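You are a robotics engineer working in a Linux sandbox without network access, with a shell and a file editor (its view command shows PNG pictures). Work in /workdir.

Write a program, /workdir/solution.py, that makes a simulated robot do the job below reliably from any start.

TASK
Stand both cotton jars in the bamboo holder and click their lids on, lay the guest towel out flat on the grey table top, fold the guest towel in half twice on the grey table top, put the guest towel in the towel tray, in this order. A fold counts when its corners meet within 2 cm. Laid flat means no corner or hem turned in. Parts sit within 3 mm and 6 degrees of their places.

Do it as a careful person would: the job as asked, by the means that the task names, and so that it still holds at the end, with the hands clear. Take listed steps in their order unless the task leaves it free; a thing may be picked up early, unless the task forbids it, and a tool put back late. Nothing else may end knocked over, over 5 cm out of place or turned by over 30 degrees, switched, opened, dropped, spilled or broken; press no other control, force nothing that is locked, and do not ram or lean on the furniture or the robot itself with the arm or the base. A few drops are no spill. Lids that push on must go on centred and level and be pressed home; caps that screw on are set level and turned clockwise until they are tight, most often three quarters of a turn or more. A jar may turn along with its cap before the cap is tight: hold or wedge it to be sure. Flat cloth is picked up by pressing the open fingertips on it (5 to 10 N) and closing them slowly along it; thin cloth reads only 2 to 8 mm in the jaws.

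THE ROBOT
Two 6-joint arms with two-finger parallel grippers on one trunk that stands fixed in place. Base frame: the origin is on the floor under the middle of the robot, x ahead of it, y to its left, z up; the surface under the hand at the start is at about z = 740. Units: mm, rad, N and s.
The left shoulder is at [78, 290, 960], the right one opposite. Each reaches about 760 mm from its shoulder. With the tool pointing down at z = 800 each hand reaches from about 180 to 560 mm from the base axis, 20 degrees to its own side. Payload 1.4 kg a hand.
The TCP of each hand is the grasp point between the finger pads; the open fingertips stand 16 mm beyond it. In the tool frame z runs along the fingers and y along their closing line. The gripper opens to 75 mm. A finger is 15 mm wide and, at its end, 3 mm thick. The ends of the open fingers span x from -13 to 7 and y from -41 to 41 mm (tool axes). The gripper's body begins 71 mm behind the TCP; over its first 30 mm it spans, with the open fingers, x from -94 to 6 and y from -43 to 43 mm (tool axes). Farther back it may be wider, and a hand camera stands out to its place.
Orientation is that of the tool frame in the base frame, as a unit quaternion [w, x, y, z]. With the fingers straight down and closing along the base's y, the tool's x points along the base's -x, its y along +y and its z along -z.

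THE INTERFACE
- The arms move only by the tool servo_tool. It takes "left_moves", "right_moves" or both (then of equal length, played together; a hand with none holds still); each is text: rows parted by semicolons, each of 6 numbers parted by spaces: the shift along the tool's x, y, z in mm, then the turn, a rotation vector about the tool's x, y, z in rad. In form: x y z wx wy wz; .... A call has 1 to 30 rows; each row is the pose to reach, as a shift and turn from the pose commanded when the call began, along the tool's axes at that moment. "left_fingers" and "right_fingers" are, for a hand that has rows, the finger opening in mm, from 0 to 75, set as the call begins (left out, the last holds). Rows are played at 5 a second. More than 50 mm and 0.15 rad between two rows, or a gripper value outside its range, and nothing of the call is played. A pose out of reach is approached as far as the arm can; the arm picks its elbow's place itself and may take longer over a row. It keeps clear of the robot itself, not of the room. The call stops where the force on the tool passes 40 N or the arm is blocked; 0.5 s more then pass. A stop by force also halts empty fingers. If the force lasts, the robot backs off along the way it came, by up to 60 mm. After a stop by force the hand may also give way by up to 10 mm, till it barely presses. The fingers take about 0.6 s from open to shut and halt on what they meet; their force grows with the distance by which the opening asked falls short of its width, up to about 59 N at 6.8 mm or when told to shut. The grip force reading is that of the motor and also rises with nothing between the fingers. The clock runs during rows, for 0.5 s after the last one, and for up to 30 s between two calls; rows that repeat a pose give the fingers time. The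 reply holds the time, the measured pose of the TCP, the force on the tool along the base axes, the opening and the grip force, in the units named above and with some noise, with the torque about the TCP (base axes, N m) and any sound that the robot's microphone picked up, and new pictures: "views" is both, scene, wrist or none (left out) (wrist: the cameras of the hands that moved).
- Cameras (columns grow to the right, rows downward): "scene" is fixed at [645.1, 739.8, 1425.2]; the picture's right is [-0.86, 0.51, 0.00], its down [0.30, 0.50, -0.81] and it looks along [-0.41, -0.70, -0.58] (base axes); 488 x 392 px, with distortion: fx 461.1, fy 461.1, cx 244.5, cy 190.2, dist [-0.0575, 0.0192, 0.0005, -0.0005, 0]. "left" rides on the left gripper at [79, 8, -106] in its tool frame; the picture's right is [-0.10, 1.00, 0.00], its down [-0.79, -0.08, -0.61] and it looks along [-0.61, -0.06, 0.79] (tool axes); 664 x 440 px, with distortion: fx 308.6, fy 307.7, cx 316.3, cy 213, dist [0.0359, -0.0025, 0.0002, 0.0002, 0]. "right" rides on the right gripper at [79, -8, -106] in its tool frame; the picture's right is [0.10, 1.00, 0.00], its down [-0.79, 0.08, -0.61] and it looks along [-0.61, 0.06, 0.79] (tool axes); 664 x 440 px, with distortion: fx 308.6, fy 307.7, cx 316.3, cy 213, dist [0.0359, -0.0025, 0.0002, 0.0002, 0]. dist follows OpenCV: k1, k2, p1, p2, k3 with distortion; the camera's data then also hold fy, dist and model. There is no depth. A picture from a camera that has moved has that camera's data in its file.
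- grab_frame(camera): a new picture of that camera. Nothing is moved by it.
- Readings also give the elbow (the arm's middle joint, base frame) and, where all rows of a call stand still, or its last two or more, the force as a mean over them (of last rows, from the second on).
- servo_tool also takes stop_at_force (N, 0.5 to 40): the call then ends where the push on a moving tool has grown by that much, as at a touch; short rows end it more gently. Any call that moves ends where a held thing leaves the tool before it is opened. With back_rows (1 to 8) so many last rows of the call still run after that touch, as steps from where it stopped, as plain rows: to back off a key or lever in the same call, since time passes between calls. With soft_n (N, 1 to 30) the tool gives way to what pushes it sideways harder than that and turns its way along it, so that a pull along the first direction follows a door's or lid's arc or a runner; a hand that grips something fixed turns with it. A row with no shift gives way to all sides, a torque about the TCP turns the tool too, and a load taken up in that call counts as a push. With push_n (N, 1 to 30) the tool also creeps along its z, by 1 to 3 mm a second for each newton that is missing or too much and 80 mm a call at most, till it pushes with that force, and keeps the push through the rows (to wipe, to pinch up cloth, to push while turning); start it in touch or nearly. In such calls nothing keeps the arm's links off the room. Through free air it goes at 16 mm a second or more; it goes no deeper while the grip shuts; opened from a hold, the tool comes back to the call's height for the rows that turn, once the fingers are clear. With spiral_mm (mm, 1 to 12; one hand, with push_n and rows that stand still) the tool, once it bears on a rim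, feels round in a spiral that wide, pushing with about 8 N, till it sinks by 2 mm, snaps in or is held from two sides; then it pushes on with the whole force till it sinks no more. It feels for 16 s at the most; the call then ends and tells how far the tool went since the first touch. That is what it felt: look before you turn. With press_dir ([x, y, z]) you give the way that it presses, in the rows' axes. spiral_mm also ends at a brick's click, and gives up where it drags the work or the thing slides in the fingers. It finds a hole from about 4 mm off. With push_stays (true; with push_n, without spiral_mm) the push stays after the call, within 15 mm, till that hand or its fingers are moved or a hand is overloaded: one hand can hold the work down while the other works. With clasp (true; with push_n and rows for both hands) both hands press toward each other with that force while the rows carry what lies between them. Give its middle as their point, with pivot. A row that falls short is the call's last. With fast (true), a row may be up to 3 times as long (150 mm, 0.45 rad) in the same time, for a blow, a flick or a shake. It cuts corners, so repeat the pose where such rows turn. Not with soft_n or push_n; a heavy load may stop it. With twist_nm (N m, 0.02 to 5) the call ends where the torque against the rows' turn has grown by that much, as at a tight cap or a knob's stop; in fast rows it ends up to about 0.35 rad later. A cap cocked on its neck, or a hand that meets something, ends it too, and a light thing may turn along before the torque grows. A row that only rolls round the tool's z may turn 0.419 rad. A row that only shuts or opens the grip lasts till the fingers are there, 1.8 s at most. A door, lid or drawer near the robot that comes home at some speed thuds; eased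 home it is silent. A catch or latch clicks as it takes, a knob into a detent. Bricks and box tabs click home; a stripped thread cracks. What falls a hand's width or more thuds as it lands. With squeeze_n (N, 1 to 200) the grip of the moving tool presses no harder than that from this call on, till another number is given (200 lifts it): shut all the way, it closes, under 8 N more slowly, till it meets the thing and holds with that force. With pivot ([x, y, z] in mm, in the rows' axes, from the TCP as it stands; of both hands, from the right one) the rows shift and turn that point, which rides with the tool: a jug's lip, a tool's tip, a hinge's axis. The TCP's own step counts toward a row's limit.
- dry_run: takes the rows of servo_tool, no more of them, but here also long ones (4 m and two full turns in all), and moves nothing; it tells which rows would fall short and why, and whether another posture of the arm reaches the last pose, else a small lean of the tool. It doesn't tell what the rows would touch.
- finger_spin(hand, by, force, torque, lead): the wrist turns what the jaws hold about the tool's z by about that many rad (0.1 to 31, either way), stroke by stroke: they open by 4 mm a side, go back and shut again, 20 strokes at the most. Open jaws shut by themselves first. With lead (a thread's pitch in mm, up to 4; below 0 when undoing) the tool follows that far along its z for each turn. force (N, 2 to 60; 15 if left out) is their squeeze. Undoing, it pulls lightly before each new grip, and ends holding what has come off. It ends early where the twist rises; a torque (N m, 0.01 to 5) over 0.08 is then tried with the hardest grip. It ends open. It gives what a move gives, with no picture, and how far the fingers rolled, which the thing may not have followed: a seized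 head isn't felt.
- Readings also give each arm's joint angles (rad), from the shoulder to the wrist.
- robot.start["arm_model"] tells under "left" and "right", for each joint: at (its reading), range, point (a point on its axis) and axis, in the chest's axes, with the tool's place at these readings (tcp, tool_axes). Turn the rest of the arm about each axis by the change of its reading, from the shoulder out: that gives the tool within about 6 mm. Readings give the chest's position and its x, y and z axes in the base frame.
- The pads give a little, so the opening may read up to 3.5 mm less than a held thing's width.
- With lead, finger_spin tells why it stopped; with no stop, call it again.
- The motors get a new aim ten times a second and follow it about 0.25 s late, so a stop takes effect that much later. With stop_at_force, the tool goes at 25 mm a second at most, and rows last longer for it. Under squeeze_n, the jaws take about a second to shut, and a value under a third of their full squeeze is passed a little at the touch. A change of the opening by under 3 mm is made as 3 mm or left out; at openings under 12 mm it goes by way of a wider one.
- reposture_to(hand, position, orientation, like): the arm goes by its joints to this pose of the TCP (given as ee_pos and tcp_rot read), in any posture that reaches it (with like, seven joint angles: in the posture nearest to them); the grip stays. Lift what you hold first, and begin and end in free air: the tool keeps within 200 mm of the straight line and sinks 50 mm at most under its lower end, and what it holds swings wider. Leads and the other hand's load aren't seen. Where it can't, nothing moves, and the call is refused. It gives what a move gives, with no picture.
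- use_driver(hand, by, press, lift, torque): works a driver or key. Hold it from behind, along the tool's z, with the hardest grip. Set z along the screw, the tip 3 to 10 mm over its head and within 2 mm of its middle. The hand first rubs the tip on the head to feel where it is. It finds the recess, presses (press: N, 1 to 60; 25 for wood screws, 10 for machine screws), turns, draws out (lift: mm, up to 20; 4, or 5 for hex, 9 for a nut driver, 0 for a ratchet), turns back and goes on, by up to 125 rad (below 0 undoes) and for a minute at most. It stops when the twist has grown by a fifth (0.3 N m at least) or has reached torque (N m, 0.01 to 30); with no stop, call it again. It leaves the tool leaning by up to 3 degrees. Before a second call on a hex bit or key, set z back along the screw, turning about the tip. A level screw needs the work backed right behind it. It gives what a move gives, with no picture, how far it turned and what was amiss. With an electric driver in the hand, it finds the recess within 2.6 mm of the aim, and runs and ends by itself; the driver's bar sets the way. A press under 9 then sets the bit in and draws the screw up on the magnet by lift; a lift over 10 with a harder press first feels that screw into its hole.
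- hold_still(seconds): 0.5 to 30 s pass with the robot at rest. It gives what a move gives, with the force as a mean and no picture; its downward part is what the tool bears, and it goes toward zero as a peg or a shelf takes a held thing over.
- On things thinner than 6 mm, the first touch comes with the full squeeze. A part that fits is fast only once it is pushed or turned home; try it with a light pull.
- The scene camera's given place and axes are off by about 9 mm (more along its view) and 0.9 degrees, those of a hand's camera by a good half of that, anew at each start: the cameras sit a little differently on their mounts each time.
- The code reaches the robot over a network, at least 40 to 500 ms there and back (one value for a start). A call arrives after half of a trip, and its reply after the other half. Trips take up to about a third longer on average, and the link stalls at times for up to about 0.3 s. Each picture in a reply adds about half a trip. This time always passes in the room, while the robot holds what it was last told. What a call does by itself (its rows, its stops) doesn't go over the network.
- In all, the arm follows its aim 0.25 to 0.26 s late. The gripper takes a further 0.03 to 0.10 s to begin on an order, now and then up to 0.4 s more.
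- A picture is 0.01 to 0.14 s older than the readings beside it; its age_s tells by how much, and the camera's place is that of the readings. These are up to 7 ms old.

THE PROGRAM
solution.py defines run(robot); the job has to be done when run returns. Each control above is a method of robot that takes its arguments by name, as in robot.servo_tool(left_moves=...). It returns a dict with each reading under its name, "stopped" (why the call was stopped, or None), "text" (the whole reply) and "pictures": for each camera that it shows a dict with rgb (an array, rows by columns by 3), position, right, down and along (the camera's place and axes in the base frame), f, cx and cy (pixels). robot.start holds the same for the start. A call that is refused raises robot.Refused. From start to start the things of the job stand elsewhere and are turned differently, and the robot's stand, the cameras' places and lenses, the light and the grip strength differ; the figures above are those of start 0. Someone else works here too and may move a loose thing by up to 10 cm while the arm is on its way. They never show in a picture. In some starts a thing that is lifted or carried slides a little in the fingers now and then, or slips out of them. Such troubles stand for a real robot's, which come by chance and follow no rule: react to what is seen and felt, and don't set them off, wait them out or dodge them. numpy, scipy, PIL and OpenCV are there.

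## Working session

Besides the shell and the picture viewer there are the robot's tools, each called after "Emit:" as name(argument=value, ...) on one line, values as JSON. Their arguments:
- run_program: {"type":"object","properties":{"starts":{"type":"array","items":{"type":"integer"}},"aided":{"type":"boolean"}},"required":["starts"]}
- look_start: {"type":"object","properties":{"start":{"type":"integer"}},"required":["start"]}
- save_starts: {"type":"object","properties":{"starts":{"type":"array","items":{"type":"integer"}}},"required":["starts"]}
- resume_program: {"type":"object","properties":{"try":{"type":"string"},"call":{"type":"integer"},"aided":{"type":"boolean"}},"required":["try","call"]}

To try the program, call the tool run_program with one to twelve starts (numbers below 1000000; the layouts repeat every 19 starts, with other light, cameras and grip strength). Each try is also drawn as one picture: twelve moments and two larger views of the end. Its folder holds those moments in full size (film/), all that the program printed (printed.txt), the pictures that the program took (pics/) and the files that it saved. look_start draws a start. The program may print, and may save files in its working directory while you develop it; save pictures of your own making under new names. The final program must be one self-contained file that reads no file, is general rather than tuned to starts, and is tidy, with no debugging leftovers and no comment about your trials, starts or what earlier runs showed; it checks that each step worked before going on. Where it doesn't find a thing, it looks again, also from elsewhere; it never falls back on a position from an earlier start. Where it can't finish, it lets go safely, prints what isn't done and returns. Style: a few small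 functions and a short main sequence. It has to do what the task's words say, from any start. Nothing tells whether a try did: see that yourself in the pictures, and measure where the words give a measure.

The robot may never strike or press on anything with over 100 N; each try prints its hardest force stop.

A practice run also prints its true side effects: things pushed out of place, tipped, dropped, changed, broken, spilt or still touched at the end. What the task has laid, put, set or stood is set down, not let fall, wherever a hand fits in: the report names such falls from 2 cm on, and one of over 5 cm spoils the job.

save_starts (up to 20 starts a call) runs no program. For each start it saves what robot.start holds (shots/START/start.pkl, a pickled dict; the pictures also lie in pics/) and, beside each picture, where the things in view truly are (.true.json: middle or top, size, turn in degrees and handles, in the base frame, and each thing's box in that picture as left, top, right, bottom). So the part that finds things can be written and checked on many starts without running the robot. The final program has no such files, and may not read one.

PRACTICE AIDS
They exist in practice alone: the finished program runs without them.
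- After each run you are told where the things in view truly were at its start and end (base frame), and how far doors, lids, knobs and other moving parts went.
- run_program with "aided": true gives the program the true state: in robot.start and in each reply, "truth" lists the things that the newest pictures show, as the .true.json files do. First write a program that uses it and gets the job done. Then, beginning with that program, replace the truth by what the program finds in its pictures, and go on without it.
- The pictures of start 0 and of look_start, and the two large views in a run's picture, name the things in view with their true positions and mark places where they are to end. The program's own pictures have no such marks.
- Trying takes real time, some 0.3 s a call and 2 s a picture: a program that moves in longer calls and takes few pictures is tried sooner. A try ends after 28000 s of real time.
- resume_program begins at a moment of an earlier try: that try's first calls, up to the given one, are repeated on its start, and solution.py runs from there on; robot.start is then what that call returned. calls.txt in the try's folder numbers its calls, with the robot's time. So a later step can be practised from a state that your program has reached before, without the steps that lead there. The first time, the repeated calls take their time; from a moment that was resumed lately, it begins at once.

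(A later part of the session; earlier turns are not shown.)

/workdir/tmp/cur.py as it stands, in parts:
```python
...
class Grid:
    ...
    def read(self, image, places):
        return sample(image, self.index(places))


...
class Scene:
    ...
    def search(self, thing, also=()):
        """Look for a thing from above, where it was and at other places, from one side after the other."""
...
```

```bash
cd /workdir; cat dev/logwrap.py; cat dev/lay4.py; cat dev/closeset.py; cat dev/e45.py; cat dev/build.sh
```

```text
# ---------------------------------------------------------------- DEV ONLY
import pickle, time, traceback, os, glob
np.set_printoptions(precision=1, suppress=True, linewidth=200)
def _load(folder):
    L = pickle.load(open(folder + '/log.pkl', 'rb'))
    return L
def _pics(folder, r):
    r = dict(r)
    if r.get('pictures'):
        r['pictures'] = {k: dict(v, rgb=cv2.imread('%s/pics/%s' % (folder, v['file']))[..., ::-1].copy()) for k, v in r['pictures'].items()}
    return r
class Logged:
    def __init__(s, robot, folder=None, upto=0):
        s.robot = robot; s.log = []; s.n = 0; s.folder = folder; s.old = _load(folder)[:upto + 1] if folder else []
        s.Refused = robot.Refused if robot else ValueError; s.t0 = time.time()
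        s.start = _pics(folder, s.old[0][2]) if folder else robot.start
        s.keep('start', {}, s.start)
    def keep(s, name, k, r):
        r = dict(r); s.last = r
        if r.get('pictures'):
            if len(s.log) < len(s.old): r['pictures'] = s.old[len(s.log)][2]['pictures']
            else:
                r['pictures'] = {c: dict({a: b for a, b in p.items() if a != 'rgb'}, sum=int(p['rgb'][::7, ::7].sum())) for c, p in r['pictures'].items()}
        s.log.append((name, k, r))
    def __getattr__(s, name):
        def call(**k):
            if len(s.log) < len(s.old): r = _pics(s.folder, s.old[len(s.log)][2])
            elif s.robot is None: raise KeyboardInterrupt
            else: r = getattr(s.robot, name)(**k)
            s.keep(name, k, r); return r
        return call
    def save(s): pickle.dump(s.log, open('log.pkl', 'wb'))
_run = run
def run(robot):
    global LOG
    LOG = Logged(robot, *RESUME)
    try: _run(LOG)
    except Exception as e: open('err.txt', 'w').write(traceback.format_exc()); print(repr(e)[:100], [f.name for f in traceback.extract_tb(e.__traceback__)][2:8])
    finally: LOG.save(); 'SCENE' in globals() and save_state(); print('calls', len(LOG.log), 'clock', LOG.last.get('clock'), 'real %.0f' % (time.time() - LOG.t0))
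RESUME = ()
def DBG(*a):
    with open('dbg.txt', 'a') as f: print('[%d]' % (len(LOG.log) - 1), *['%.1f' % x if isinstance(x, float) else x for x in a], file=f)
def NEWS():
    r = LOG.last
    return {k: r[k] for k in r if k not in LOG.start and k not in ('truth',) and 'mean force' not in k and 'joints allow' not in k and 'so far' not in k} or ''
def true_towel():
    """the towel's own corners, in the program's frame"""
    seen = dict(SEEN)
    for _, _, r in LOG.log:
        for t in r.get('truth') or []: seen[t['name']] = t
    if 'guest towel' not in seen or 'towel tray' not in seen or 'bamboo holder' not in seen: return None
    A = np.array([seen[n]['centre'][:2] for n in ('bamboo holder', 'towel tray')]); B = np.array([SCENE.one(k).place[:2] for k in ('holder', 'tray')])
    R = about_z(heading(B[1] - B[0]) - heading(A[1] - A[0]))
    return (np.array(seen['guest towel']['own_corners']) - np.r_[A.mean(0), 0]) @ R.T + np.r_[B.mean(0), 0], seen['guest towel']['lies_open']
def TRUE(*arms):
    t = true_towel()
    if t is None: return ''
    return ' '.join([str(t[0].round().astype(int).tolist()).replace(' ', ''), str(t[1])] + ['%s%s' % (a.name[0], str(fingertips(a.pose).round().astype(int).tolist()).replace(' ', '')) for a in arms])
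def SHOW(views, cloth):
    g = cloth.grid; tot = 0; w = 1e-6
    for v in views:
        im = []
        for c in range(3):
            x, s = v.from_above(v.picture['rgb'][..., c] / v.arm.white[c], g, TABLE + 2); im.append(x)
        tot = tot + np.dstack(im) * s[..., None] ** 8; w = w + s[..., None] ** 8
    im = np.ascontiguousarray(np.clip(tot / w * 210, 0, 255).astype(np.uint8)[..., ::-1])
    for p, h in zip(cloth.outline, cloth.hidden): im[tuple(g.index(p).round().astype(int).clip(0, len(im) - 1)[::-1])] = (255, 0, 255) if h else (0, 0, 0)
    im = np.ascontiguousarray(im.swapaxes(0, 1)[::-1, ::-1])
    px = lambda p: (len(im) - 1 - g.index(p)[::-1]).round().astype(int).tolist()
    for c in cloth.corners:
        cv2.line(im, px(c.place), px(c.place + 45 * c.inward), (0, 255, 255), 1); cv2.putText(im, '%.1f' % c.flaw, px(c.place - 25 * c.inward), 0, 0.4, (0, 0, 0))
    t = true_towel()
    if t:
        for k, p in enumerate(t[0]): cv2.circle(im, px(p), 2, (0, 0, 255), -1); cv2.putText(im, str(k), px(p + 6), 0, 0.4, (0, 0, 255))
    cv2.imwrite('top_%03d.png' % (len(LOG.log) - 1), im)
    DBG('seen', len(views), 'views', TRUE())
def variant(table):
    for k in range(1000):
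        try: os.mkdir('/workdir/tmp/queue/%d' % k)
        except FileExistsError: continue
        print('variant', k, table[k % len(table)]); DBG('variant', table[k % len(table)]); return table[k % len(table)]
def restore(run):
    """scene as at the end of a logged run, from its saved state"""
    global SCENE
    st = pickle.load(open('/workdir/runs/%s/state.pkl' % run, 'rb'))
    rig = Rig(LOG); SCENE = Scene(rig)
    for a, d in zip(rig.arms, st['arms']): a.errors, a.mount, a.white = d
    for k, p, s in st['things']: t = Thing(k, p); t.seat = s; SCENE.things.append(t)
    global SEEN; SEEN = st['truth']
    return rig, SCENE
SEEN = {}
def save_state(path='state.pkl'):
    seen = dict(SEEN)
    for _, _, r in LOG.log:
        for t in r.get('truth') or []: seen[t['name']] = t
    pickle.dump(dict(arms=[(a.errors, a.mount, a.white) for a in SCENE.rig.arms], things=[(t.kind, t.pose, t.seat) for t in SCENE.things], truth=seen), open(path, 'wb'))
def SNAP(tag, *arms):
    r = LOG.grab_frame(camera='scene')
    p = r['pictures']['scene']
    cv2.imwrite('snap_%03d_%s.png' % (len(LOG.log) - 1, tag), p['rgb'][..., ::-1])
    DBG(tag, TRUE(*arms))
def REL(away=None):
    t = true_towel()
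    if t is None: return ''
    T = t[0]; o = T[np.argmin(T[:, 2])]
    d = lambda a, b: int(round(length((T[a] - T[b])[:2])))
    return 'REL %s short %d %d long %d %d diag %d %d open %.2f' % (str([[int(round(v)) for v in (p - [o[0], o[1], 740])] for p in T]).replace(' ', ''), d(0, 1), d(2, 3), d(1, 2), d(0, 3), d(0, 2), d(1, 3), t[1])
def HANG():
    t = true_towel()
    if t is None: return ''
    T = t[0]; top = np.argsort(-T[:, 2])[:2]
    return 'lengths %s' % [int(length(T[k] - T[k ^ 1])) for k in sorted(top, key=lambda k: -T[k, 1])]
class TimeUp(Exception): pass
BUDGET, AGAIN = 1e9, 0
def LIMIT():
    if time.time() - LOG.t0 > BUDGET: raise TimeUp
def ENOUGH():
    DBG('SUCCESS'); return time.time() - LOG.t0 > AGAIN
def snap(tag, arm):
    if not SNAPS: return
    r = LOG.grab_frame(camera=arm.name)
    cv2.imwrite('snap_%03d_%s.png' % (len(LOG.log), tag), r['pictures'][arm.name]['rgb'][..., ::-1])
SNAPS = True
def view_from(scene, place, direction, distance=250):
    best = None
    for arm in scene.rig.arms:
        for swerve in np.radians(np.arange(-105, 106, 15)):
            pose = scene.viewpoint(arm, place, distance, swerve)
            if pose is not None:
                off = unit((pose @ arm.mount)[:3, 3] - place)
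                score = off @ unit(at_height(direction, 1.6))
                if best is None or score > best[0]: best = score, arm, pose, off
    if best is None: return None
    _, arm, pose, off = best
    scene.park(scene.rig.other(arm))
    v = scene.look({arm: pose}, room=60, fingers=75)[0]
    DBG('CLOSE', arm.name, 'place', place, 'dir', 100 * direction, 'off', 100 * off, 'cam', twist_of(v.camera).round(5).tolist(), TRUE())
    return v
def CLOSE(corner):
    DBG('CORNER', corner.place.round(1).tolist(), corner.axes.round(3).tolist())
    view_from(SCENE, at_height(corner.place + [25, 25] @ corner.axes, TABLE + 12), np.array([1e-3, 0]), 255)
    view_from(SCENE, at_height(corner.place + [140, 70] @ corner.axes, TABLE + 12), np.array([1e-3, 0]), 290)
"""fold and drag: layers' offsets (u out of the open end, v out of the hems), layers by topology"""
import sys,glob,re,json,numpy as np
def rel(l): return np.array(json.loads(re.search(r'REL (\[\[.*?\]\])',l).group(1)),float)
def spread(P): return np.linalg.norm(P[:,None,:2]-P[:,:2],axis=-1).max()
for d in sorted(sum([glob.glob('/workdir/runs/%s*'%r) for r in sys.argv[1:]],[])):
    try: L=open(d+'/dbg.txt').read().split('\n')
    except OSError: continue
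    print(d.split('/')[-1],re.sub(r'[ ()]','',L[0])[10:60],'rounds',sum('ROUND' in l for l in L))
    st=None;ax=None
    for l in L:
        t=l.split('] ',1)[-1]
        if t.startswith(('FOLD1','FOLD2','TRAY')): st=t[:5]
        if t.startswith('ROUND'): st=None
        if t.startswith('CORNER'): ax=np.array(json.loads('[['+t.split('[[')[1]))
        if t.startswith('beyond'): bey=t
        if t.startswith(('no ','STOPPED','SUCCESS')): print('     ',l[:100])
        if st and t.startswith('box'):
            P=rel(l);sides=re.search(r'\]\] (\[.*?\] fill ....)',l).group(1)
            if st=='FOLD1': print('   F1',l.split()[0],sides,re.search(r'short \d+ \d+',l).group(0));st=None;continue
            if st=='FOLD2': a=P[:,2].argmin();order=[a,a^1,(a^1)^3 if 0 else [3,2,1,0][a^1],[3,2,1,0][a]]
            Q=P[order];Q=np.c_[-(Q-Q[0])[:,:2]@ax.T,Q[:,2]]
            print('  ',st[:2]+st[-1],l.split()[0],sides,str(Q.round().astype(int).tolist()).replace(' ',''),'max %.0f'%spread(P),bey if st=='TRAY' else '');st=None
"""collects the close views with true corners"""
import sys,glob,re,json,numpy as np,cv2
sys.path.insert(0,'/workdir/dev');import lg
from scipy.spatial.transform import Rotation
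def samples(*runs):
    for d in sorted(sum([glob.glob('/workdir/runs/%s*'%r) for r in runs],[])):
        try: D=open(d+'/dbg.txt').read().split('\n');L=lg.link(d)
        except OSError: continue
        cur=None;state=''
        for l in D+['[0] CORNER end']:
            if not l.startswith('['): continue
            c=int(l.split(']')[0][1:]);t=l.split('] ',1)[-1]
            if t.startswith(('FOLD2','TRAY')): state=t[:5].strip()
            if t.startswith('CORNER'):
                if cur and cur['views']: yield cur
                if 'end' in t: break
                a,b=t[7:].split('] [[');cur=dict(run=d.split('/')[-1],call=c,state=state,place=np.array(json.loads(a+']')),axes=np.array(json.loads('[['+b)),views=[])
            if t.startswith('CLOSE') and cur:
                arm=t.split()[1];tw=np.array(json.loads(re.search(r'cam (\[.*?\])',t).group(1)));T=np.array(json.loads(re.search(r'(\[\[.*?\]\])',t).group(1)),float)
                p=L[c][2]['pictures'][arm];C=np.eye(4);C[:3,3]=tw[:3];C[:3,:3]=Rotation.from_rotvec(tw[3:]).as_matrix()
                cur['views'].append(dict(p,rgb=lg.rgb(d,p),cam=C,arm=arm));cur['true']=T[np.argsort(T[:,2])]
def pixels(v,P):
    q=(P-v['cam'][:3,3])@v['cam'][:3,:3];x,y=q[...,0]/q[...,2],q[...,1]/q[...,2];r2=x*x+y*y;g=1+v['dist'][0]*r2+v['dist'][1]*r2*r2
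    return np.stack([v['f']*x*g+v['cx'],v['fy']*y*g+v['cy']],-1)
def crop(v,T,half=60,k=3,marks=True):
    px=pixels(v,T);c=px.mean(0);M=np.array([[k,0,k*(half-c[0])],[0,k,k*(half-c[1])]],float)
    im=cv2.warpAffine(v['rgb'][...,::-1].copy(),M,(2*half*k,2*half*k),flags=cv2.INTER_CUBIC)
    if marks:
        for p,col in zip(px,[(0,0,255),(0,165,255),(0,255,255),(255,0,255)]): cv2.circle(im,tuple((M@np.r_[p,1]).round().astype(int).tolist()),3,col,-1)
    return im
if __name__=='__main__':
    S=[s for s in samples(*sys.argv[2:]) if eval(sys.argv[1])];print(len(S));ims=[];lab=[]
    for s in S[:15]:
        for v in s['views']: ims.append(crop(v,s['true']));lab.append('%s:%d'%(s['run'][-2:],s['call']))
    cv2.imwrite('/workdir/tmp/v.png',lg.montage(ims,5,1,lab))
def Q(tag, arm, along=None):
    """own corners: u = protrusion along the packet, v = outward at the hems"""
    T = true_towel()[0][ORDER]; f = fingertips(arm.pose); tray = SCENE.one('tray')
    if along is None: along = unit(arm.pose[:2, 1]) * np.sign(arm.pose[:2, 1] @ (T.mean(0) - f)[:2])
    M = np.array([along, -left_of(along)])
    P = np.c_[(T - T.mean(0))[:, :2] @ M.T, T[:, 2] - TABLE]
    DBG('%-6s op %.1f z %3.0f end %s in tray %s' % (tag, arm.opening, f[2] - TABLE, (M @ (T.mean(0) - f)[:2]).round(), (T.mean(0) - tray.place)[:2].round()), str(P.round().astype(int).tolist()).replace(' ', ''), 'max %.0f' % length(T[:, None, :2] - T[:, :2]).max())
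def push(scene, arm, place, goal, yaw, z=20, force=4):
    a = tips_at(at_height(place, TABLE + z), aimed(yaw, 0.1)); b = tips_at(at_height(goal, TABLE + z), aimed(yaw, 0.1))
    scene.go({arm: shifted(a, 60 * UP)}, fingers=75)
    rest = touch_down(scene, {arm: a}, force)[arm]
    scene.rig.move({arm: [arm.pressing(shifted(between(a, b, k / 4), rest), force) for k in range(1, 5)]}, step=12, rest=1, touching=True)
    scene.rig.move({arm: [shifted(arm.pose, 30 * UP), shifted(arm.pose, 75 * UP)]}, step=15)
def run(robot):
    global ORDER
    rig, scene = restore('052_start28'); away = np.array([1., 0]); scene.park(*rig.arms)
    push(scene, rig.arms[0], [420, 30], [420, 80], 0, 8); DBG(REL())
    strip = neat(see_towel(scene, np.array([430., -50]), 8), away, STRIP)
    fold_again(scene, strip[:2])
    cloth = see_towel(scene, strip.mean(0), 12); neat(cloth, away, PACKET)
    corner = open_corner(cloth.box(away), away - left_of(away)); ORDER = np.argsort(true_towel()[0][:, 2])
    _, arm, grip, way = plan_drag(scene, corner); scene.park(rig.other(arm))
    DBG('READY', corner, [int(np.degrees(np.arcsin(p[2, 1]))) for p in way])
    Q('before', arm, grip.inward)
    if not grasp(scene, {arm: grip}): raise Failed('no grip')
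    Q('lifted', arm)
    for k, part in enumerate([way[:2], way[2:4], way[4:5], way[5:6], way[6:9], way[9:11], way[11:]]):
        rig.move({arm: part}, step=12); Q('part%d' % k, arm); snap('p', arm)
    slip_out(scene, arm, way[-1]); Q('end', arm)
    see_towel(scene, scene.one('tray').place[:2], 18)
#!/bin/bash
# usage: build.sh main.py [resume folder] [calls]
cd /workdir; cat src/p[1-6]_*.py $1 dev/logwrap.py > solution.py
if [ -n "$2" ]; then python3 -c "import sys;sys.path.insert(0,'dev');import lg;lg.link('/workdir/runs/$2')"; echo "RESUME = ('/workdir/runs/$2', $3)" >> solution.py; fi
python3 -c "import solution"
```

```bash
cd /workdir; python3 dev/lay4.py 090; cat start0/pics/000_scene.true.json 2>/dev/null | head -50; ls start0 start0/pics
```

```text
090_start77 60,[90,118,0.5,125,66,0.66,118,28,0.66] rounds 8
   F1 [239] [426.1 155.8] fill 0.91 short 13 11
   FO2 [263] [218.6 158.2] fill 0.94 [[0,0,3],[10,-8,8],[16,-7,16],[-20,-20,39]] max 38 
   TRY [289] [221.5 159.2] fill 0.87 [[0,0,9],[5,-5,14],[10,-5,21],[-27,2,35]] max 38 beyond -4.2 middle [-11.4  22.7] turn -22.3
      [289] SUCCESS
   F1 [401] [422.1 157.1] fill 0.91 short 18 6
   FO2 [425] [215.1 162. ] fill 0.95 [[0,0,3],[4,-4,7],[1,4,13],[-15,-1,20]] max 19 
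   TRY [451] [213.  162.2] fill 0.89 [[0,0,9],[2,-4,14],[-13,7,17],[-30,8,23]] max 34 beyond -2.6 middle [-12.6  22.9] turn -22.8
      [451] SUCCESS
090_start79 75,[90,118,0.5,122,66,0.66,138,28,0.66] rounds 10
   F1 [189] [422.8 161.2] fill 0.89 short 5 15
   FO2 [214] [219.1 164.7] fill 0.92 [[0,0,3],[3,-2,8],[5,1,14],[0,2,20]] max 5 
   TRY [240] [195.4 166.3] fill 0.74 [[0,0,14],[3,-6,18],[9,-5,26],[-7,6,40]] max 19 beyond -25.0 middle [ -3.3 -12.7] turn -17.0
   F1 [352] [420.5 156.1] fill 0.92 short 4 18
   FO2 [377] [210.4 155.5] fill 0.93 [[0,0,3],[3,2,9],[0,-5,15],[-6,-16,24]] max 20 
   TRY [402] [203.3 160.5] fill 0.81 [[0,0,9],[-1,-4,16],[-12,-13,21],[-25,-22,30]] max 33 beyond -24.4 middle [-7.1 14.1] turn -19.1
090_start80 60,[90,118,0.5,125,66,0.66,118,28,0.66] rounds 7
   F1 [151] [428.5 155.6] fill 0.92 short 11 13
   FO2 [177] [217.4 154. ] fill 0.96 [[0,0,3],[9,-4,8],[8,-3,18],[-26,-24,42]] max 40 
   TRY [204] [215.4 153.1] fill 0.93 [[0,0,9],[2,-2,14],[4,-1,24],[-25,-14,40]] max 32 beyond -21.1 middle [-0.3 15.8] turn -8.0
      [204] SUCCESS
   F1 [297] [424.4 158.8] fill 0.90 short 4 17
   FO2 [322] [212.8 153.3] fill 0.94 [[0,0,3],[3,2,9],[2,-2,15],[-10,-13,33]] max 20 
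   TRY [347] [208.8 152.9] fill 0.94 [[0,0,9],[3,-4,15],[-12,-6,21],[-23,-10,27]] max 27 beyond -15.0 middle [-8.6 19.6] turn -7.4
      [347] SUCCESS
090_start81 75,[90,118,0.5,122,66,0.66,138,28,0.66] rounds 7
   F1 [218] [437.7 154.8] fill 0.89 short 20 11
   FO2 [244] [217.5 152.5] fill 0.94 [[0,0,3],[9,-7,8],[6,-8,14],[-8,-6,20]] max 17 
   TRY [268] [211.2 155.6] fill 0.94 [[0,0,9],[-2,-6,15],[-3,-9,20],[-25,6,23]] max 26 beyond -12.9 middle [-3.1 18. ] turn -12.4
      [268] SUCCESS
   F1 [353] [433.5 155.2] fill 0.91 short 18 13
   FO2 [378] [214. 154.] fill 0.95 [[0,0,3],[10,-8,7],[15,-3,12],[11,-8,19]] max 15 
   TRY [403] [216.7 151.9] fill 0.91 [[0,0,9],[8,-11,14],[12,-10,19],[-7,-4,26]] max 20 beyond -6.8 middle [-5.  11.7] turn -27.2
      [403] SUCCESS
090_start82 60,[90,118,0.5,112,66,0.66,122,28,0.66] rounds 8
   F1 [146] [428.4 158.4] fill 0.89 short 15 2
   FO2 [171] [211.1 164.3] fill 0.95 [[0,0,3],[2,-1,9],[1,1,14],[-22,6,21]] max 25 
   TRY [197] [207.7 172.1] fill 0.87 [[0,0,9],[-1,0,15],[-2,1,20],[-30,17,23]] max 34 beyond -16.5 middle [-5.8 23.1] turn -13.6
   F1 [348] [435.2 151.2] fill 0.93 short 19 9
   FO2 [372] [214.3 160.7] fill 0.95 [[0,0,3],[9,0,8],[3,12,12],[-8,3,20]] max 18 
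   TRY [397] [210.2 168.9] fill 0.89 [[0,0,9],[4,-1,15],[-14,13,17],[-34,14,23]] max 41 beyond -12.4 middle [-4.9 23.2] turn -8.1
      [397] SUCCESS
090_start84 60,[90,118,0.5,112,66,0.66,122,28,0.66] rounds 10
   F1 [189] [423.2 152.1] fill 0.94 short 7 13
   FO2 [214] [215.5 159.3] fill 0.96 [[0,0,3],[7,-1,8],[7,7,13],[-8,-4,24]] max 19 
   TRY [241] [211.4 164.1] fill 0.93 [[0,0,9],[1,-3,15],[-7,11,19],[-24,7,28]] max 27 beyond -8.2 middle [-5.1 23.4] turn -20.6
      [241] SUCCESS
   F1 [401] [425.9 157.2] fill 0.91 short 8 13
   FO2 [426] [215.9 173.5] fill 0.89 [[0,0,5],[7,-1,10],[-20,-2,21],[-27,-17,51]] max 37 
090_start86 60,[90,118,0.5,125,66,0.66,118,28,0.66] rounds 10
   F1 [175] [430.2 149.9] fill 0.93 short 18 3
   FO2 [200] [212.3 155.8] fill 0.94 [[0,0,3],[4,-2,9],[-12,1,14],[-22,-7,21]] max 26 
   TRY [226] [218.4 153.3] fill 0.90 [[0,0,10],[0,-5,16],[-23,0,20],[-39,4,25]] max 40 beyond -5.1 middle [-1.9 30.1] turn -13.7
      [226] SUCCESS
   F1 [360] [430.3 153.6] fill 0.91 short 14 9
   FO2 [386] [214.4 152.6] fill 0.93 [[0,0,3],[5,-6,10],[5,-8,16],[-12,-11,28]] max 18 
   TRY [411] [206.9 152.7] fill 0.93 [[0,0,9],[-2,-4,17],[-6,-5,22],[-26,-6,27]] max 26 beyond -7.2 middle [11.  33.6] turn -4.5
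      [411] SUCCESS
090_start88 75,[90,118,0.5,122,66,0.66,138,28,0.66] rounds 14
   F1 [176] [439.4 154.7] fill 0.89 short 19 8
   FO2 [202] [212.1 154.6] fill 0.94 [[0,0,3],[5,-6,8],[6,-5,14],[1,-5,21]] max 8 
   TRY [226] [211.4 155.6] fill 0.88 [[0,0,9],[3,-7,15],[6,-9,20],[-12,-3,26]] max 19 beyond -7.1 middle [-4.5 17.5] turn -29.7
      [226] SUCCESS
090_start91 75,[90,118,0.5,122,66,0.66,138,28,0.66] rounds 9
   F1 [345] [430.1 157.8] fill 0.89 short 18 8
   FO2 [370] [215.9 154.6] fill 0.94 [[0,0,3],[9,-2,9],[7,-1,15],[-12,-8,28]] max 22 
   TRY [398] [211.9 149.6] fill 0.93 [[0,0,9],[2,-3,15],[1,-4,21],[-15,-4,32]] max 17 beyond -33.1 middle [1.2 6. ] turn -0.1
      [398] SUCCESS
090_start92 60,[90,118,0.5,112,66,0.66,122,28,0.66] rounds 8
   F1 [323] [429.7 156.2] fill 0.91 short 18 13
   FO2 [348] [214. 158.] fill 0.93 [[0,0,3],[12,-7,8],[11,-2,13],[10,-13,22]] max 16 
   TRY [376] [202.6 165.3] fill 0.81 [[0,0,9],[12,-10,14],[9,0,20],[3,-6,27]] max 16 beyond -9.0 middle [-22.3  11.2] turn -10.0
      [430] STOPPED {'left hand out of reach, approached as far as the arm can': 'row 15 (row 15: joint 4 
090_start95 60,[90,118,0.5,112,66,0.66,122,28,0.66] rounds 15
   F1 [156] [425.6 156.9] fill 0.91 short 16 6
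   FO2 [182] [214.4 157.2] fill 0.95 [[0,0,4],[5,-3,9],[1,-7,15],[-17,3,18]] max 23 
   TRY [206] [211.7 163.8] fill 0.90 [[0,0,10],[3,-4,14],[1,-7,20],[-17,10,24]] max 24 beyond -3.3 middle [-7.2 24.8] turn -16.8
      [206] SUCCESS
090_start97 60,[90,118,0.5,125,66,0.66,118,28,0.66] rounds 11
   F1 [200] [438.2 157.8] fill 0.87 short 18 4
   FO2 [227] [215.6 159.6] fill 0.94 [[0,0,3],[3,0,9],[3,2,14],[-5,3,21]] max 9 
   TRY [251] [213.  157.7] fill 0.89 [[0,0,10],[0,-2,16],[1,0,21],[-18,6,26]] max 19 beyond -11.2 middle [ 3.3 25.4] turn -17.9
      [251] SUCCESS
   F1 [379] [430.9 153.8] fill 0.91 short 20 10
   FO2 [405] [216.9 155.6] fill 0.93 [[0,0,3],[6,-6,10],[5,-10,16],[-18,-8,23]] max 25 
   TRY [429] [215.6 154.6] fill 0.91 [[0,0,9],[-1,-4,16],[-5,-11,22],[-26,-1,29]] max 26 beyond -19.1 middle [ 9.2 16.2] turn -6.8
      [429] SUCCESS
start0:
pics

start0/pics:
000_left.json
000_left.png
000_right.json
000_right.png
000_scene.json
000_scene.png
```

```bash
cd /workdir; cat src/p1_geometry.py src/p2_motion.py
```

```text
"""Stand two cotton jars in their holder and lid them; flatten, fold and put away a guest towel.

The arms' readings are centimetres and degrees off, so the program first looks round with the hand
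cameras and fits the arms' errors together with the places of the things. All poses after that are
true ones: 4 x 4 matrices in the base frame, in millimetres.
"""
import copy
import itertools
from collections import namedtuple
from contextlib import suppress
from functools import cached_property
from operator import itemgetter

import cv2
import numpy as np
from scipy.ndimage import gaussian_filter1d, map_coordinates, maximum_filter1d
from scipy.spatial.transform import Rotation

TABLE = 740.0
UP = np.array([0.0, 0.0, 1.0])
by_first = itemgetter(0)


class Failed(Exception):
    """A step could not be done."""


# ---------------------------------------------------------------- geometry

def turn(vector):
    return cv2.Rodrigues(np.asarray(vector, float))[0]


def turn_of(rotation):
    sine = (rotation - rotation.T)[[2, 0, 1], [1, 2, 0]] / 2
    if np.trace(rotation) < 0:
        return Rotation.from_matrix(rotation).as_rotvec()
    return sine / np.sinc(np.arctan2(length(sine), (np.trace(rotation) - 1) / 2) / np.pi)


def about_y(angle):
    return turn([0, angle, 0])


def about_z(angle):
    return turn([0, 0, angle])


def frame(place=(0, 0, 0), rotation=None):
    pose = np.eye(4)
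    pose[:3, 3] = place
    if rotation is not None:
        pose[:3, :3] = rotation
    return pose


def nudge(twist):
    return frame(twist[:3], turn(twist[3:]))


def twist_of(pose):
    return np.r_[pose[:3, 3], turn_of(pose[:3, :3])]


def inverse(pose):
    return frame(-pose[:3, 3] @ pose[:3, :3], pose[:3, :3].T)


def carry(pose, points):
    return np.asarray(points, float) @ pose[:3, :3].T + pose[:3, 3]


def shifted(pose, shift):
    return frame(shift) @ pose


def raised(pose, z):
    return shifted(pose, UP * max(0, z - pose[2, 3]))


def between(first, last, share):
    swing = turn(share * turn_of(first[:3, :3].T @ last[:3, :3]))
    return frame(first[:3, 3] + share * (last[:3, 3] - first[:3, 3]), first[:3, :3] @ swing)


def length(vector):
    return np.sqrt(np.einsum("...i,...i", vector, vector))


def unit(vector):
    return vector / (length(vector)[..., None] + 1e-12)


def heading(vector):
    return np.arctan2(vector[1], vector[0])


def toward(angle):
    return np.array([np.cos(angle), np.sin(angle)])


def left_of(vector):
    return np.stack([-vector[..., 1], vector[..., 0]], -1)


def at_height(place, z):
    return np.array([place[0], place[1], z])


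def upright(pose, z):
    return frame(at_height(pose[:2, 3], z), about_z(heading(pose[:, 0])))


def off_segment(points, first, last):
    share = np.clip((points - first) @ (last - first) / (length(last - first) ** 2 + 1e-9), 0, 1)
    return length(points - first - share[..., None] * (last - first))


# ---------------------------------------------------------------- the arms' geometry

DOWN = np.diag([-1.0, 1.0, -1.0])
LOWEST = np.array([-2.583, -1.536, 0.5, -1.536, 0.035, -2.059])
HIGHEST = np.array([3.019, 2.059, 3.054, 1.536, 3.107, 2.059])
UPPER_ARM, FOREARM, WRIST_DROP = 264.0, np.array([245.0, 0, 60]), 74.0
WRIST_TO_TCP = np.array([44.0, 0, 166.3])
# The arm's errors: six joint offsets, the shift and lean of its foot, the give of four joints.
USUAL_ERRORS = np.r_[np.zeros(10), -0.012, 0, 1e-3, 1.8e-3, 5.5e-3, 0.03]
ERROR_SPREAD = np.r_[0.02, 0.02, 0.02, 0.06, 0.04, 0.06, 12, 7, 6, 0.004, 0.008, 0.002, 5e-4, 1e-3, 2e-3, 0.016]
STIFFNESS = np.array([420.0, 420.0, 280.0, 24.0, 24.0, 24.0])
CAMERA_MOUNT = {"left": frame([79.5, 7.9, -105.7], turn([-0.496, -0.548, 1.602])),
                "right": frame([79.5, -7.9, -105.7], turn([-0.533, -0.484, 1.416]))}


def aimed(bearing, tilt=0.0, spin=0.0):
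    """The tool pointing down, leaned out along a bearing by tilt and rolled about its axis by spin."""
    return about_z(bearing) @ about_y(-tilt) @ about_z(spin) @ DOWN


class Arm:
    """One arm: its chain of joints, its fitted errors and its camera's mount."""

    def __init__(self, name):
        self.name = name
        self.side = 1.0 if name == "left" else -1.0
        self.foot = np.array([60.0, 300.0 * self.side, 960.0])
        self.errors = USUAL_ERRORS.copy()
        self.mount = CAMERA_MOUNT[name]
        self.white = self.reading = self.joints = self.opening = self.force = self.held = self.order = None
        self.calls = 0

    def chain(self, joints):
        """The tool's pose and the places of shoulder, elbow and the two wrist joints, as built."""
        rotation = about_z(-self.side * joints[0])
        places = [self.foot + rotation[:, 0] * 20]
        links = (UP * UPPER_ARM, FOREARM, -UP * WRIST_DROP)
        for angle, link in zip(joints[1:4] - [0, np.pi / 2, np.pi / 2], links):
            rotation = rotation @ about_y(angle)
            places.append(places[-1] + rotation @ link)
        rotation = rotation @ turn([self.side * (joints[4] - np.pi / 2), 0, 0])
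        rotation = rotation @ about_z(self.side * joints[5]) @ DOWN
        return frame(places[-1] + rotation @ WRIST_TO_TCP, rotation), np.array(places)

    def solve(self, pose):
        """The joint angles of a pose as built; one out of reach gives a straight elbow."""
        wrist = carry(pose, -WRIST_TO_TCP) - self.foot
        bearing = heading(wrist)
        m = about_z(-bearing) @ pose[:3, :3] @ DOWN
        pitch, sway = np.arctan2(m[0, 2], m[2, 2]), np.arcsin(np.clip(-m[1, 2], -1, 1))
        out = length(wrist[:2]) - 20 + WRIST_DROP * np.sin(pitch)
        up = wrist[2] + WRIST_DROP * np.cos(pitch)
        fore = length(FOREARM)
        bend = np.arccos(np.clip((out**2 + up**2 - UPPER_ARM**2 - fore**2) / (2 * UPPER_ARM * fore), -1, 1))
        shoulder = np.arctan2(out, up) - np.arctan2(fore * np.sin(bend), UPPER_ARM + fore * np.cos(bend))
        elbow = bend + np.arctan2(FOREARM[2], FOREARM[0])
        return np.array([-self.side * bearing, shoulder, elbow, pitch + np.pi - shoulder - elbow,
                         np.pi / 2 + self.side * sway, self.side * np.arctan2(m[1, 0], m[1, 1])])

    def load(self, joints):
        """The torque of the arm's own weight on its second to fifth joint, in N m."""
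        tool, places = self.chain(joints)
        middles = np.vstack([(places[:3] + places[1:]) / 2, places[3] + tool[:3, :3] @ [5, 0, 57]])
        weights = np.array([12.8, 9.8, 4.4, 11.3]) / 1000
        moments = np.array([weights[k:] @ (middles[k:, :2] - places[k, :2]) for k in range(4)])
        out = toward(-self.side * joints[0])
        return np.r_[moments[:3] @ out, self.side * np.cos(joints[1:4].sum()) * moments[3] @ left_of(out)]

    def truly(self, joints, errors=None, load=None):
        """Where the tool truly is when the motors read these angles."""
        errors = self.errors if errors is None else errors
        give = np.r_[0, errors[12:] * (self.load(joints) if load is None else load), 0]
        stand = frame(self.foot) @ nudge(errors[6:12]) @ frame(-self.foot)
        return stand @ self.chain(joints + errors[:6] + give)[0]

    def to_joints(self, pose):
        """The motor angles that put the tool truly at a pose."""
        stand = frame(self.foot) @ nudge(self.errors[6:12]) @ frame(-self.foot)
        joints = self.solve(inverse(stand) @ pose) - self.errors[:6]
        return joints - np.r_[0, self.errors[12:] * self.load(joints), 0]

    def slack(self, pose):
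        """How far, in rad, the joints stay from their ends, and the elbow from straight; below zero: out of reach."""
        joints = self.to_joints(pose)
        return min(((joints - LOWEST) * [1, 1, 0.5, 1, 1, 1]).min(), (HIGHEST - joints).min())

    def eased(self, pose):
        """A pose, leaned outward as far as it takes to keep the elbow bent: a straight arm reads false forces."""
        axis = at_height(-left_of(toward(self.bearing(pose[:3, 3]))), 0)
        poses = (frame(pose[:3, 3], turn(angle * axis) @ pose[:3, :3]) for angle in np.arange(0, 0.6, 0.03))
        return next((one for one in poses if self.to_joints(one)[2] > LOWEST[2] + 0.06), pose)

    def pressing(self, pose, force):
        """The pose to aim at so that the soft joints push straight down with a force, the tool resting at a pose."""
        joints = self.to_joints(pose)
        levers = self.chain(joints)[0][2, 3] - np.array([self.chain(joints + step)[0][2, 3] for step in np.eye(6) / 1000])
        return self.truly(joints + force * levers / STIFFNESS)

    def swing(self, first, last):
        """Poses from one to another with the joints turning evenly, no lower than a straight line."""
        start, end = self.to_joints(first), self.to_joints(last)
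        count = rows_between(first, last, ROW_SHIFT)
        path = [self.truly(start + (end - start) * (k + 1) / count) for k in range(count)]
        heights = np.linspace(first[2, 3], last[2, 3], count + 1)[1:]
        return [raised(pose, z) for pose, z in zip(path[:-1], heights)] + [last]

    def bearing(self, place):
        return heading(np.asarray(place)[:2] - self.foot[:2])

    def distance(self, place):
        return length(np.asarray(place)[:2] - self.foot[:2])

    def polar(self, inward, distance, z, tilt=0.0, spin=0.0):
        """A pose by its bearing toward the robot's middle and its distance from the arm's foot."""
        bearing = -self.side * inward
        place = at_height(self.foot[:2] + distance * toward(bearing), z)
        return frame(place, aimed(bearing, tilt, -self.side * spin))

    def body(self, pose=None):
        """Points along the arm and its hand, at a pose or as they stand."""
        tool, places = self.chain(self.joints if pose is None else self.to_joints(pose))
        line = np.vstack([places, carry(tool, [[-44, 0, -100], [0, 0, -30], [0, 0, -100], [79, 0, -106]])])
        return np.linspace(line[:-1], line[1:], 6).reshape(-1, 3)

    @property
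    def pose(self):
        return self.truly(self.joints)

    @property
    def place(self):
        return self.pose[:3, 3]

    @property
    def aim(self):
        """The pose that the arm was last told to take."""
        return self.truly(self.solve(self.order))

    def built(self, pose):
        """What the arm reads when it truly is at a pose."""
        return self.chain(self.to_joints(pose))[0]


# ---------------------------------------------------------------- moving

ROW_SHIFT, ROW_TURN = 45.0, 0.13


def rows_between(first, last, step):
    shift = length(last[:3, 3] - first[:3, 3])
    swing = length(turn_of(first[:3, :3].T @ last[:3, :3]))
    return int(np.ceil(max(1, shift / step, swing / ROW_TURN)))


class Rig:
    """The robot, commanded in true poses."""

    def __init__(self, robot):
        self.robot, self.heard, self.stopped = robot, "", False
        self.arms = (Arm("left"), Arm("right"))
        self.note(robot.start)
        for arm in self.arms:
            arm.order = arm.reading

    def other(self, arm):
        return self.arms[arm is self.arms[0]]

    def note(self, reply):
        self.reply = reply
        self.heard += str(reply.get("heard", ""))
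        for arm in self.arms:
            w, x, y, z = reply[arm.name + "_tcp_rot"]
            arm.reading = frame(reply[arm.name + "_ee_pos"], Rotation.from_quat([x, y, z, w]).as_matrix())
            arm.joints = arm.solve(arm.reading)
            arm.opening = reply[arm.name + "_opening"]
            arm.force = np.array(reply[arm.name + "_ft_force"])

    def send(self, rows, fingers=None, touching=False, **options):
        """Play {arm: [pose from the last order, ...]} in one call; tell whether it stopped early."""
        for arm, poses in rows.items():
            options[arm.name + "_moves"] = "; ".join(" ".join("%.4f" % v for v in twist_of(p)) for p in poses)
            if fingers is not None:
                options[arm.name + "_fingers"] = fingers
        self.note(self.robot.servo_tool(**options))
        self.stopped = bool(self.reply["stopped"]) or any("out of reach" in key for key in self.reply)
        for arm, poses in rows.items():
            # The standing order is not told: after a stop or a push it is the reading, and near it in free air.
            arm.calls = 1 if self.stopped or "push_n" in options else min(arm.calls + 1, 6)
            arm.order = between(arm.reading, arm.order @ poses[-1], 1 if touching and arm.calls > 1 else 1 - 1 / arm.calls)
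        return self.stopped

    def play(self, steps, views=None, **options):
        """Play {arm: [pose, ...]}, a row for each pose."""
        count = len(next(iter(steps.values())))
        for begin in range(0, count, 30):
            if views and begin + 30 >= count:
                options["views"] = views
            if self.send({arm: [inverse(arm.order) @ arm.built(pose) for pose in poses[begin:begin + 30]]
                          for arm, poses in steps.items()}, **options):
                break
        return self.stopped

    def move(self, ways, step=ROW_SHIFT, rest=0, **options):
        """Move in straight lines through {arm: [pose, ...]}, both arms in time, and rest so many rows."""
        steps = {arm: [arm.aim] for arm in ways}
        for index in range(max(len(way) for way in ways.values())):
            goals = {arm: arm.eased(way[min(index, len(way) - 1)]) for arm, way in ways.items()}
            count = max(rows_between(steps[arm][-1], goal, step) for arm, goal in goals.items())
            for arm, goal in goals.items():
                steps[arm] += [between(steps[arm][-1], goal, (k + 1) / count) for k in range(count)]
        return self.play({arm: poses[1:] + poses[-1:] * rest for arm, poses in steps.items()}, **options)

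    def stay(self, arms, rows, **options):
        return self.send({arm: [np.eye(4)] * rows for arm in arms}, **options)

    def press(self, arm, force):
        """Push straight down from where the tool rests, slowly up to a force, and ease off again."""
        shares = np.r_[np.linspace(0.1, 1, 10), 1, 1, 0.7, 0.4, 0.15, 0]
        return self.play({arm: [arm.pressing(arm.pose, force * share) for share in shares]})

    def views(self, *arms):
        """Pictures from some hands, once they have come to rest."""
        for _ in range(4):
            before = [arm.place for arm in arms]
            self.stay(arms, 1, views="wrist")
            if max(length(arm.place - place) for arm, place in zip(arms, before)) < 2.5:
                break
        return [View(arm, self.reply["pictures"][arm.name], self.other(arm).body()) for arm in arms]
```

```bash
cd /workdir; cat > tmp/t70.py <<'EOF'
import sys,glob,re,json,numpy as np
def rel(l): return np.array(json.loads(re.search(r'REL (\[\[.*?\]\])',l).group(1)),float)
rows=[]
for d in sorted(glob.glob('/workdir/runs/090*')):
    try: L=open(d+'/dbg.txt').read().split('\n')
    except OSError: continue
    st=None;S={}
    for l in L:
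        t=l.split('] ',1)[-1]
        if t.startswith(('FOLD1','FOLD2','TRAY')): st=t[:5]
        if t.startswith('ROUND'): st=None
        if t.startswith('CORNER'): ax=np.array(json.loads('[['+t.split('[[')[1]))
        if t.startswith(('leans','swung','down')): S[t[:4]]=rel(l)
        if st and t.startswith('box') and st!='FOLD1':
            P=rel(l)
            if st=='FOLD2':
                a=P[:,2].argmin();order=[a,a^1,[3,2,1,0][a^1],[3,2,1,0][a]];ax0=ax;S={'F2':P}
            else:
                S['end']=P;r=[]
                for k,A in (('F2',ax0),('lean',ax0),('swun',ax),('down',ax),('end',ax)):
                    Q=S[k][order];r.append(np.c_[-(Q-Q[0])[:,:2]@A.T,Q[:,2]])
                rows.append(r);print(d[-2:],*[str(x[1:,0].round().astype(int).tolist()).ljust(16) for x in r])
            st=None
R=np.array(rows);print((R-R[:,:1]).mean(0)[:,1:].round(1));print((R-R[:,:1]).std(0)[:,1:].round(1))
EOF
python3 tmp/t70.py; grep -h "leans" runs/090_start*/dbg.txt | cut -c1-90
```

```text
[275] leans [37, 28, 33, 30, 24, 0, 5, 25, 27, 30, 32, 31, 39, 40] REL [[-8,9,8],[0,0,3],[
[437] leans [37, 28, 28, 28, 28, 0, 9, 19, 28, 28, 28, 28, 37, 37] REL [[3,0,13],[2,-19,20
[226] leans [36, 27, 32, 28, 24, 0, 5, 26, 28, 30, 32, 31, 40, 27] REL [[0,0,3],[-3,2,8],[
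[388] leans [37, 28, 28, 28, 28, 0, 0, 19, 28, 28, 28, 28, 37, 37] REL [[0,0,3],[2,3,9],[-
[188] leans [37, 28, 28, 28, 9, -17, -5, 0, 28, 28, 28, 28, 37, 37] REL [[-4,10,8],[0,0,3]
[333] leans [37, 28, 28, 28, 9, -17, -5, 0, 28, 28, 28, 28, 37, 37] REL [[0,0,3],[2,3,9],[
[255] leans [37, 34, 34, 28, 28, 28, 28, 28, 28, 28, 28, 28, 25, 25] REL [[-7,-8,20],[-9,7
[390] leans [43, 46, 46, 28, 28, 28, 28, 28, 28, 28, 28, 28, 25, 25] REL [[-4,13,13],[-9,8
[184] leans [43, 45, 37, 28, 28, 28, 28, 28, 28, 28, 28, 28, 25, 12] REL [[8,-23,21],[1,1,
[384] leans [54, 51, 52, 28, 28, 28, 28, 28, 28, 28, 28, 28, 25, 12] REL [[5,-11,19],[11,4
[226] leans [36, 27, 33, 29, 24, 0, 5, 26, 28, 30, 32, 31, 40, 28] REL [[-2,6,8],[0,0,3],[
[213] leans [37, 28, 28, 28, 28, 28, 28, 28, 28, 28, 28, 28, 37, 25] REL [[0,-12,14],[-8,-
[398] leans [37, 28, 28, 28, 28, 28, 28, 28, 28, 28, 28, 28, 37, 25] REL [[-6,6,16],[-12,-
[213] leans [37, 34, 32, 28, 28, 19, 28, 28, 28, 28, 28, 28, 37, 25] REL [[-5,6,14],[-3,-2
[382] leans [37, 28, 31, 28, 0, -28, -6, 18, 30, 28, 28, 28, 37, 37] REL [[-9,-11,27],[-1,
[361] leans [37, 34, 32, 28, 0, -40, -30, -4, 39, 46, 28, 34, 37, 37] REL [[-2,10,13],[-11
[193] leans [37, 28, 28, 28, 9, -11, 7, 28, 28, 28, 28, 28, 37, 37] REL [[-7,0,15],[3,-18,
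[238] leans [37, 28, 28, 28, 19, -3, 0, 28, 28, 28, 28, 28, 37, 37] REL [[3,3,14],[4,-7,20
[416] leans [37, 28, 28, 28, 19, -3, 0, 28, 28, 28, 28, 28, 37, 37] REL [[-11,-17,24],[-9,Traceback (most recent call last):
  File "/workdir/tmp/t70.py", line 13, in <module>
    if t.startswith(('leans','swung','down')): S[t[:4]]=rel(l)
                                                        ~~~^^^
  File "/workdir/tmp/t70.py", line 2, in rel
    def rel(l): return np.array(json.loads(re.search(r'REL (\[\[.*?\]\])',l).group(1)),float)
                                           ^^^^^^^^^^^^^^^^^^^^^^^^^^^^^^^^^^^^^^^
AttributeError: 'NoneType' object has no attribute 'group'
```

```bash
cd /workdir; grep -h -A3 "leans" runs/090_start97/dbg.txt | cut -c1-200; sed -i "s/if t.startswith(('leans','swung','down')): S/if t.startswith(('leans','swung','down')) and 'REL' in l: S/" tmp/t70.py;  python3 tmp/t70.py 2>&1 | tail -40
```

```text
[238] leans [37, 28, 28, 28, 19, -3, 0, 28, 28, 28, 28, 28, 37, 37] REL [[3,3,14],[4,-7,20],[0,0,3],[0,4,9]] short 10 4 long 8 3 diag 4 12 open 0.24
[241] swung 7.6 REL [[0,0,21],[-11,-8,26],[0,0,10],[-1,2,15]] short 14 2 long 14 2 diag 0 14 open 0.16
[242] down 7.6 REL [[1,0,21],[-12,-8,26],[0,0,10],[0,2,15]] short 15 2 long 14 2 diag 1 16 open 0.20
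[244] TRAY
--
[416] leans [37, 28, 28, 28, 19, -3, 0, 28, 28, 28, 28, 28, 37, 37] REL [[-11,-17,24],[-9,7,16],[-5,8,10],[0,0,3]] short 24 9 long 4 20 diag 26 11 open 0.24
[419] swung 8.2 REL [[-27,-2,29],[-7,9,22],[-2,3,16],[0,0,9]] short 23 4 long 8 27 diag 25 11 open 0.17
[420] down 8.2 REL [[-27,-3,29],[-6,9,22],[-2,3,16],[0,0,9]] short 24 4 long 7 27 diag 26 11 open 0.21
[422] TRAY
97 [3, 3, -5]       [4, 3, -7]       [0, 0, -13]      [1, 1, -14]      [0, 1, -18]     
97 [6, 5, -18]      [7, 6, -18]      [-2, -6, -27]    [-2, -5, -27]    [-1, -5, -26]   
[[[  0.    0.    0. ]
  [  0.    0.    0. ]
  [  0.    0.    0. ]]

 [[ -0.    0.2   0.1]
  [ -0.3  -0.1   0. ]
  [ -1.2   0.8  -0.9]]

 [[ -4.   -1.2   6.5]
  [ -7.3  -1.7   6.2]
  [-10.1   6.2   3.7]]

 [[ -3.9  -1.2   6.9]
  [ -7.3  -1.2   6.5]
  [-11.7   7.    4.7]]

 [[ -3.9  -1.2   6.7]
  [ -7.   -1.2   6.2]
  [-11.5   7.2   3.7]]]
[[[0.  0.  0. ]
  [0.  0.  0. ]
  [0.  0.  0. ]]

 [[0.6 0.4 0.2]
  [0.9 0.7 0.3]
  [1.7 1.6 2.2]]

 [[3.1 2.3 0.7]
  [5.8 3.2 0.6]
  [6.7 6.3 3.3]]

 [[3.1 2.5 1.5]
  [5.7 3.4 2.2]
  [6.5 6.  5.5]]

 [[2.8 2.4 1. ]
  [5.8 3.3 1.5]
  [6.7 5.5 5.2]]]
```

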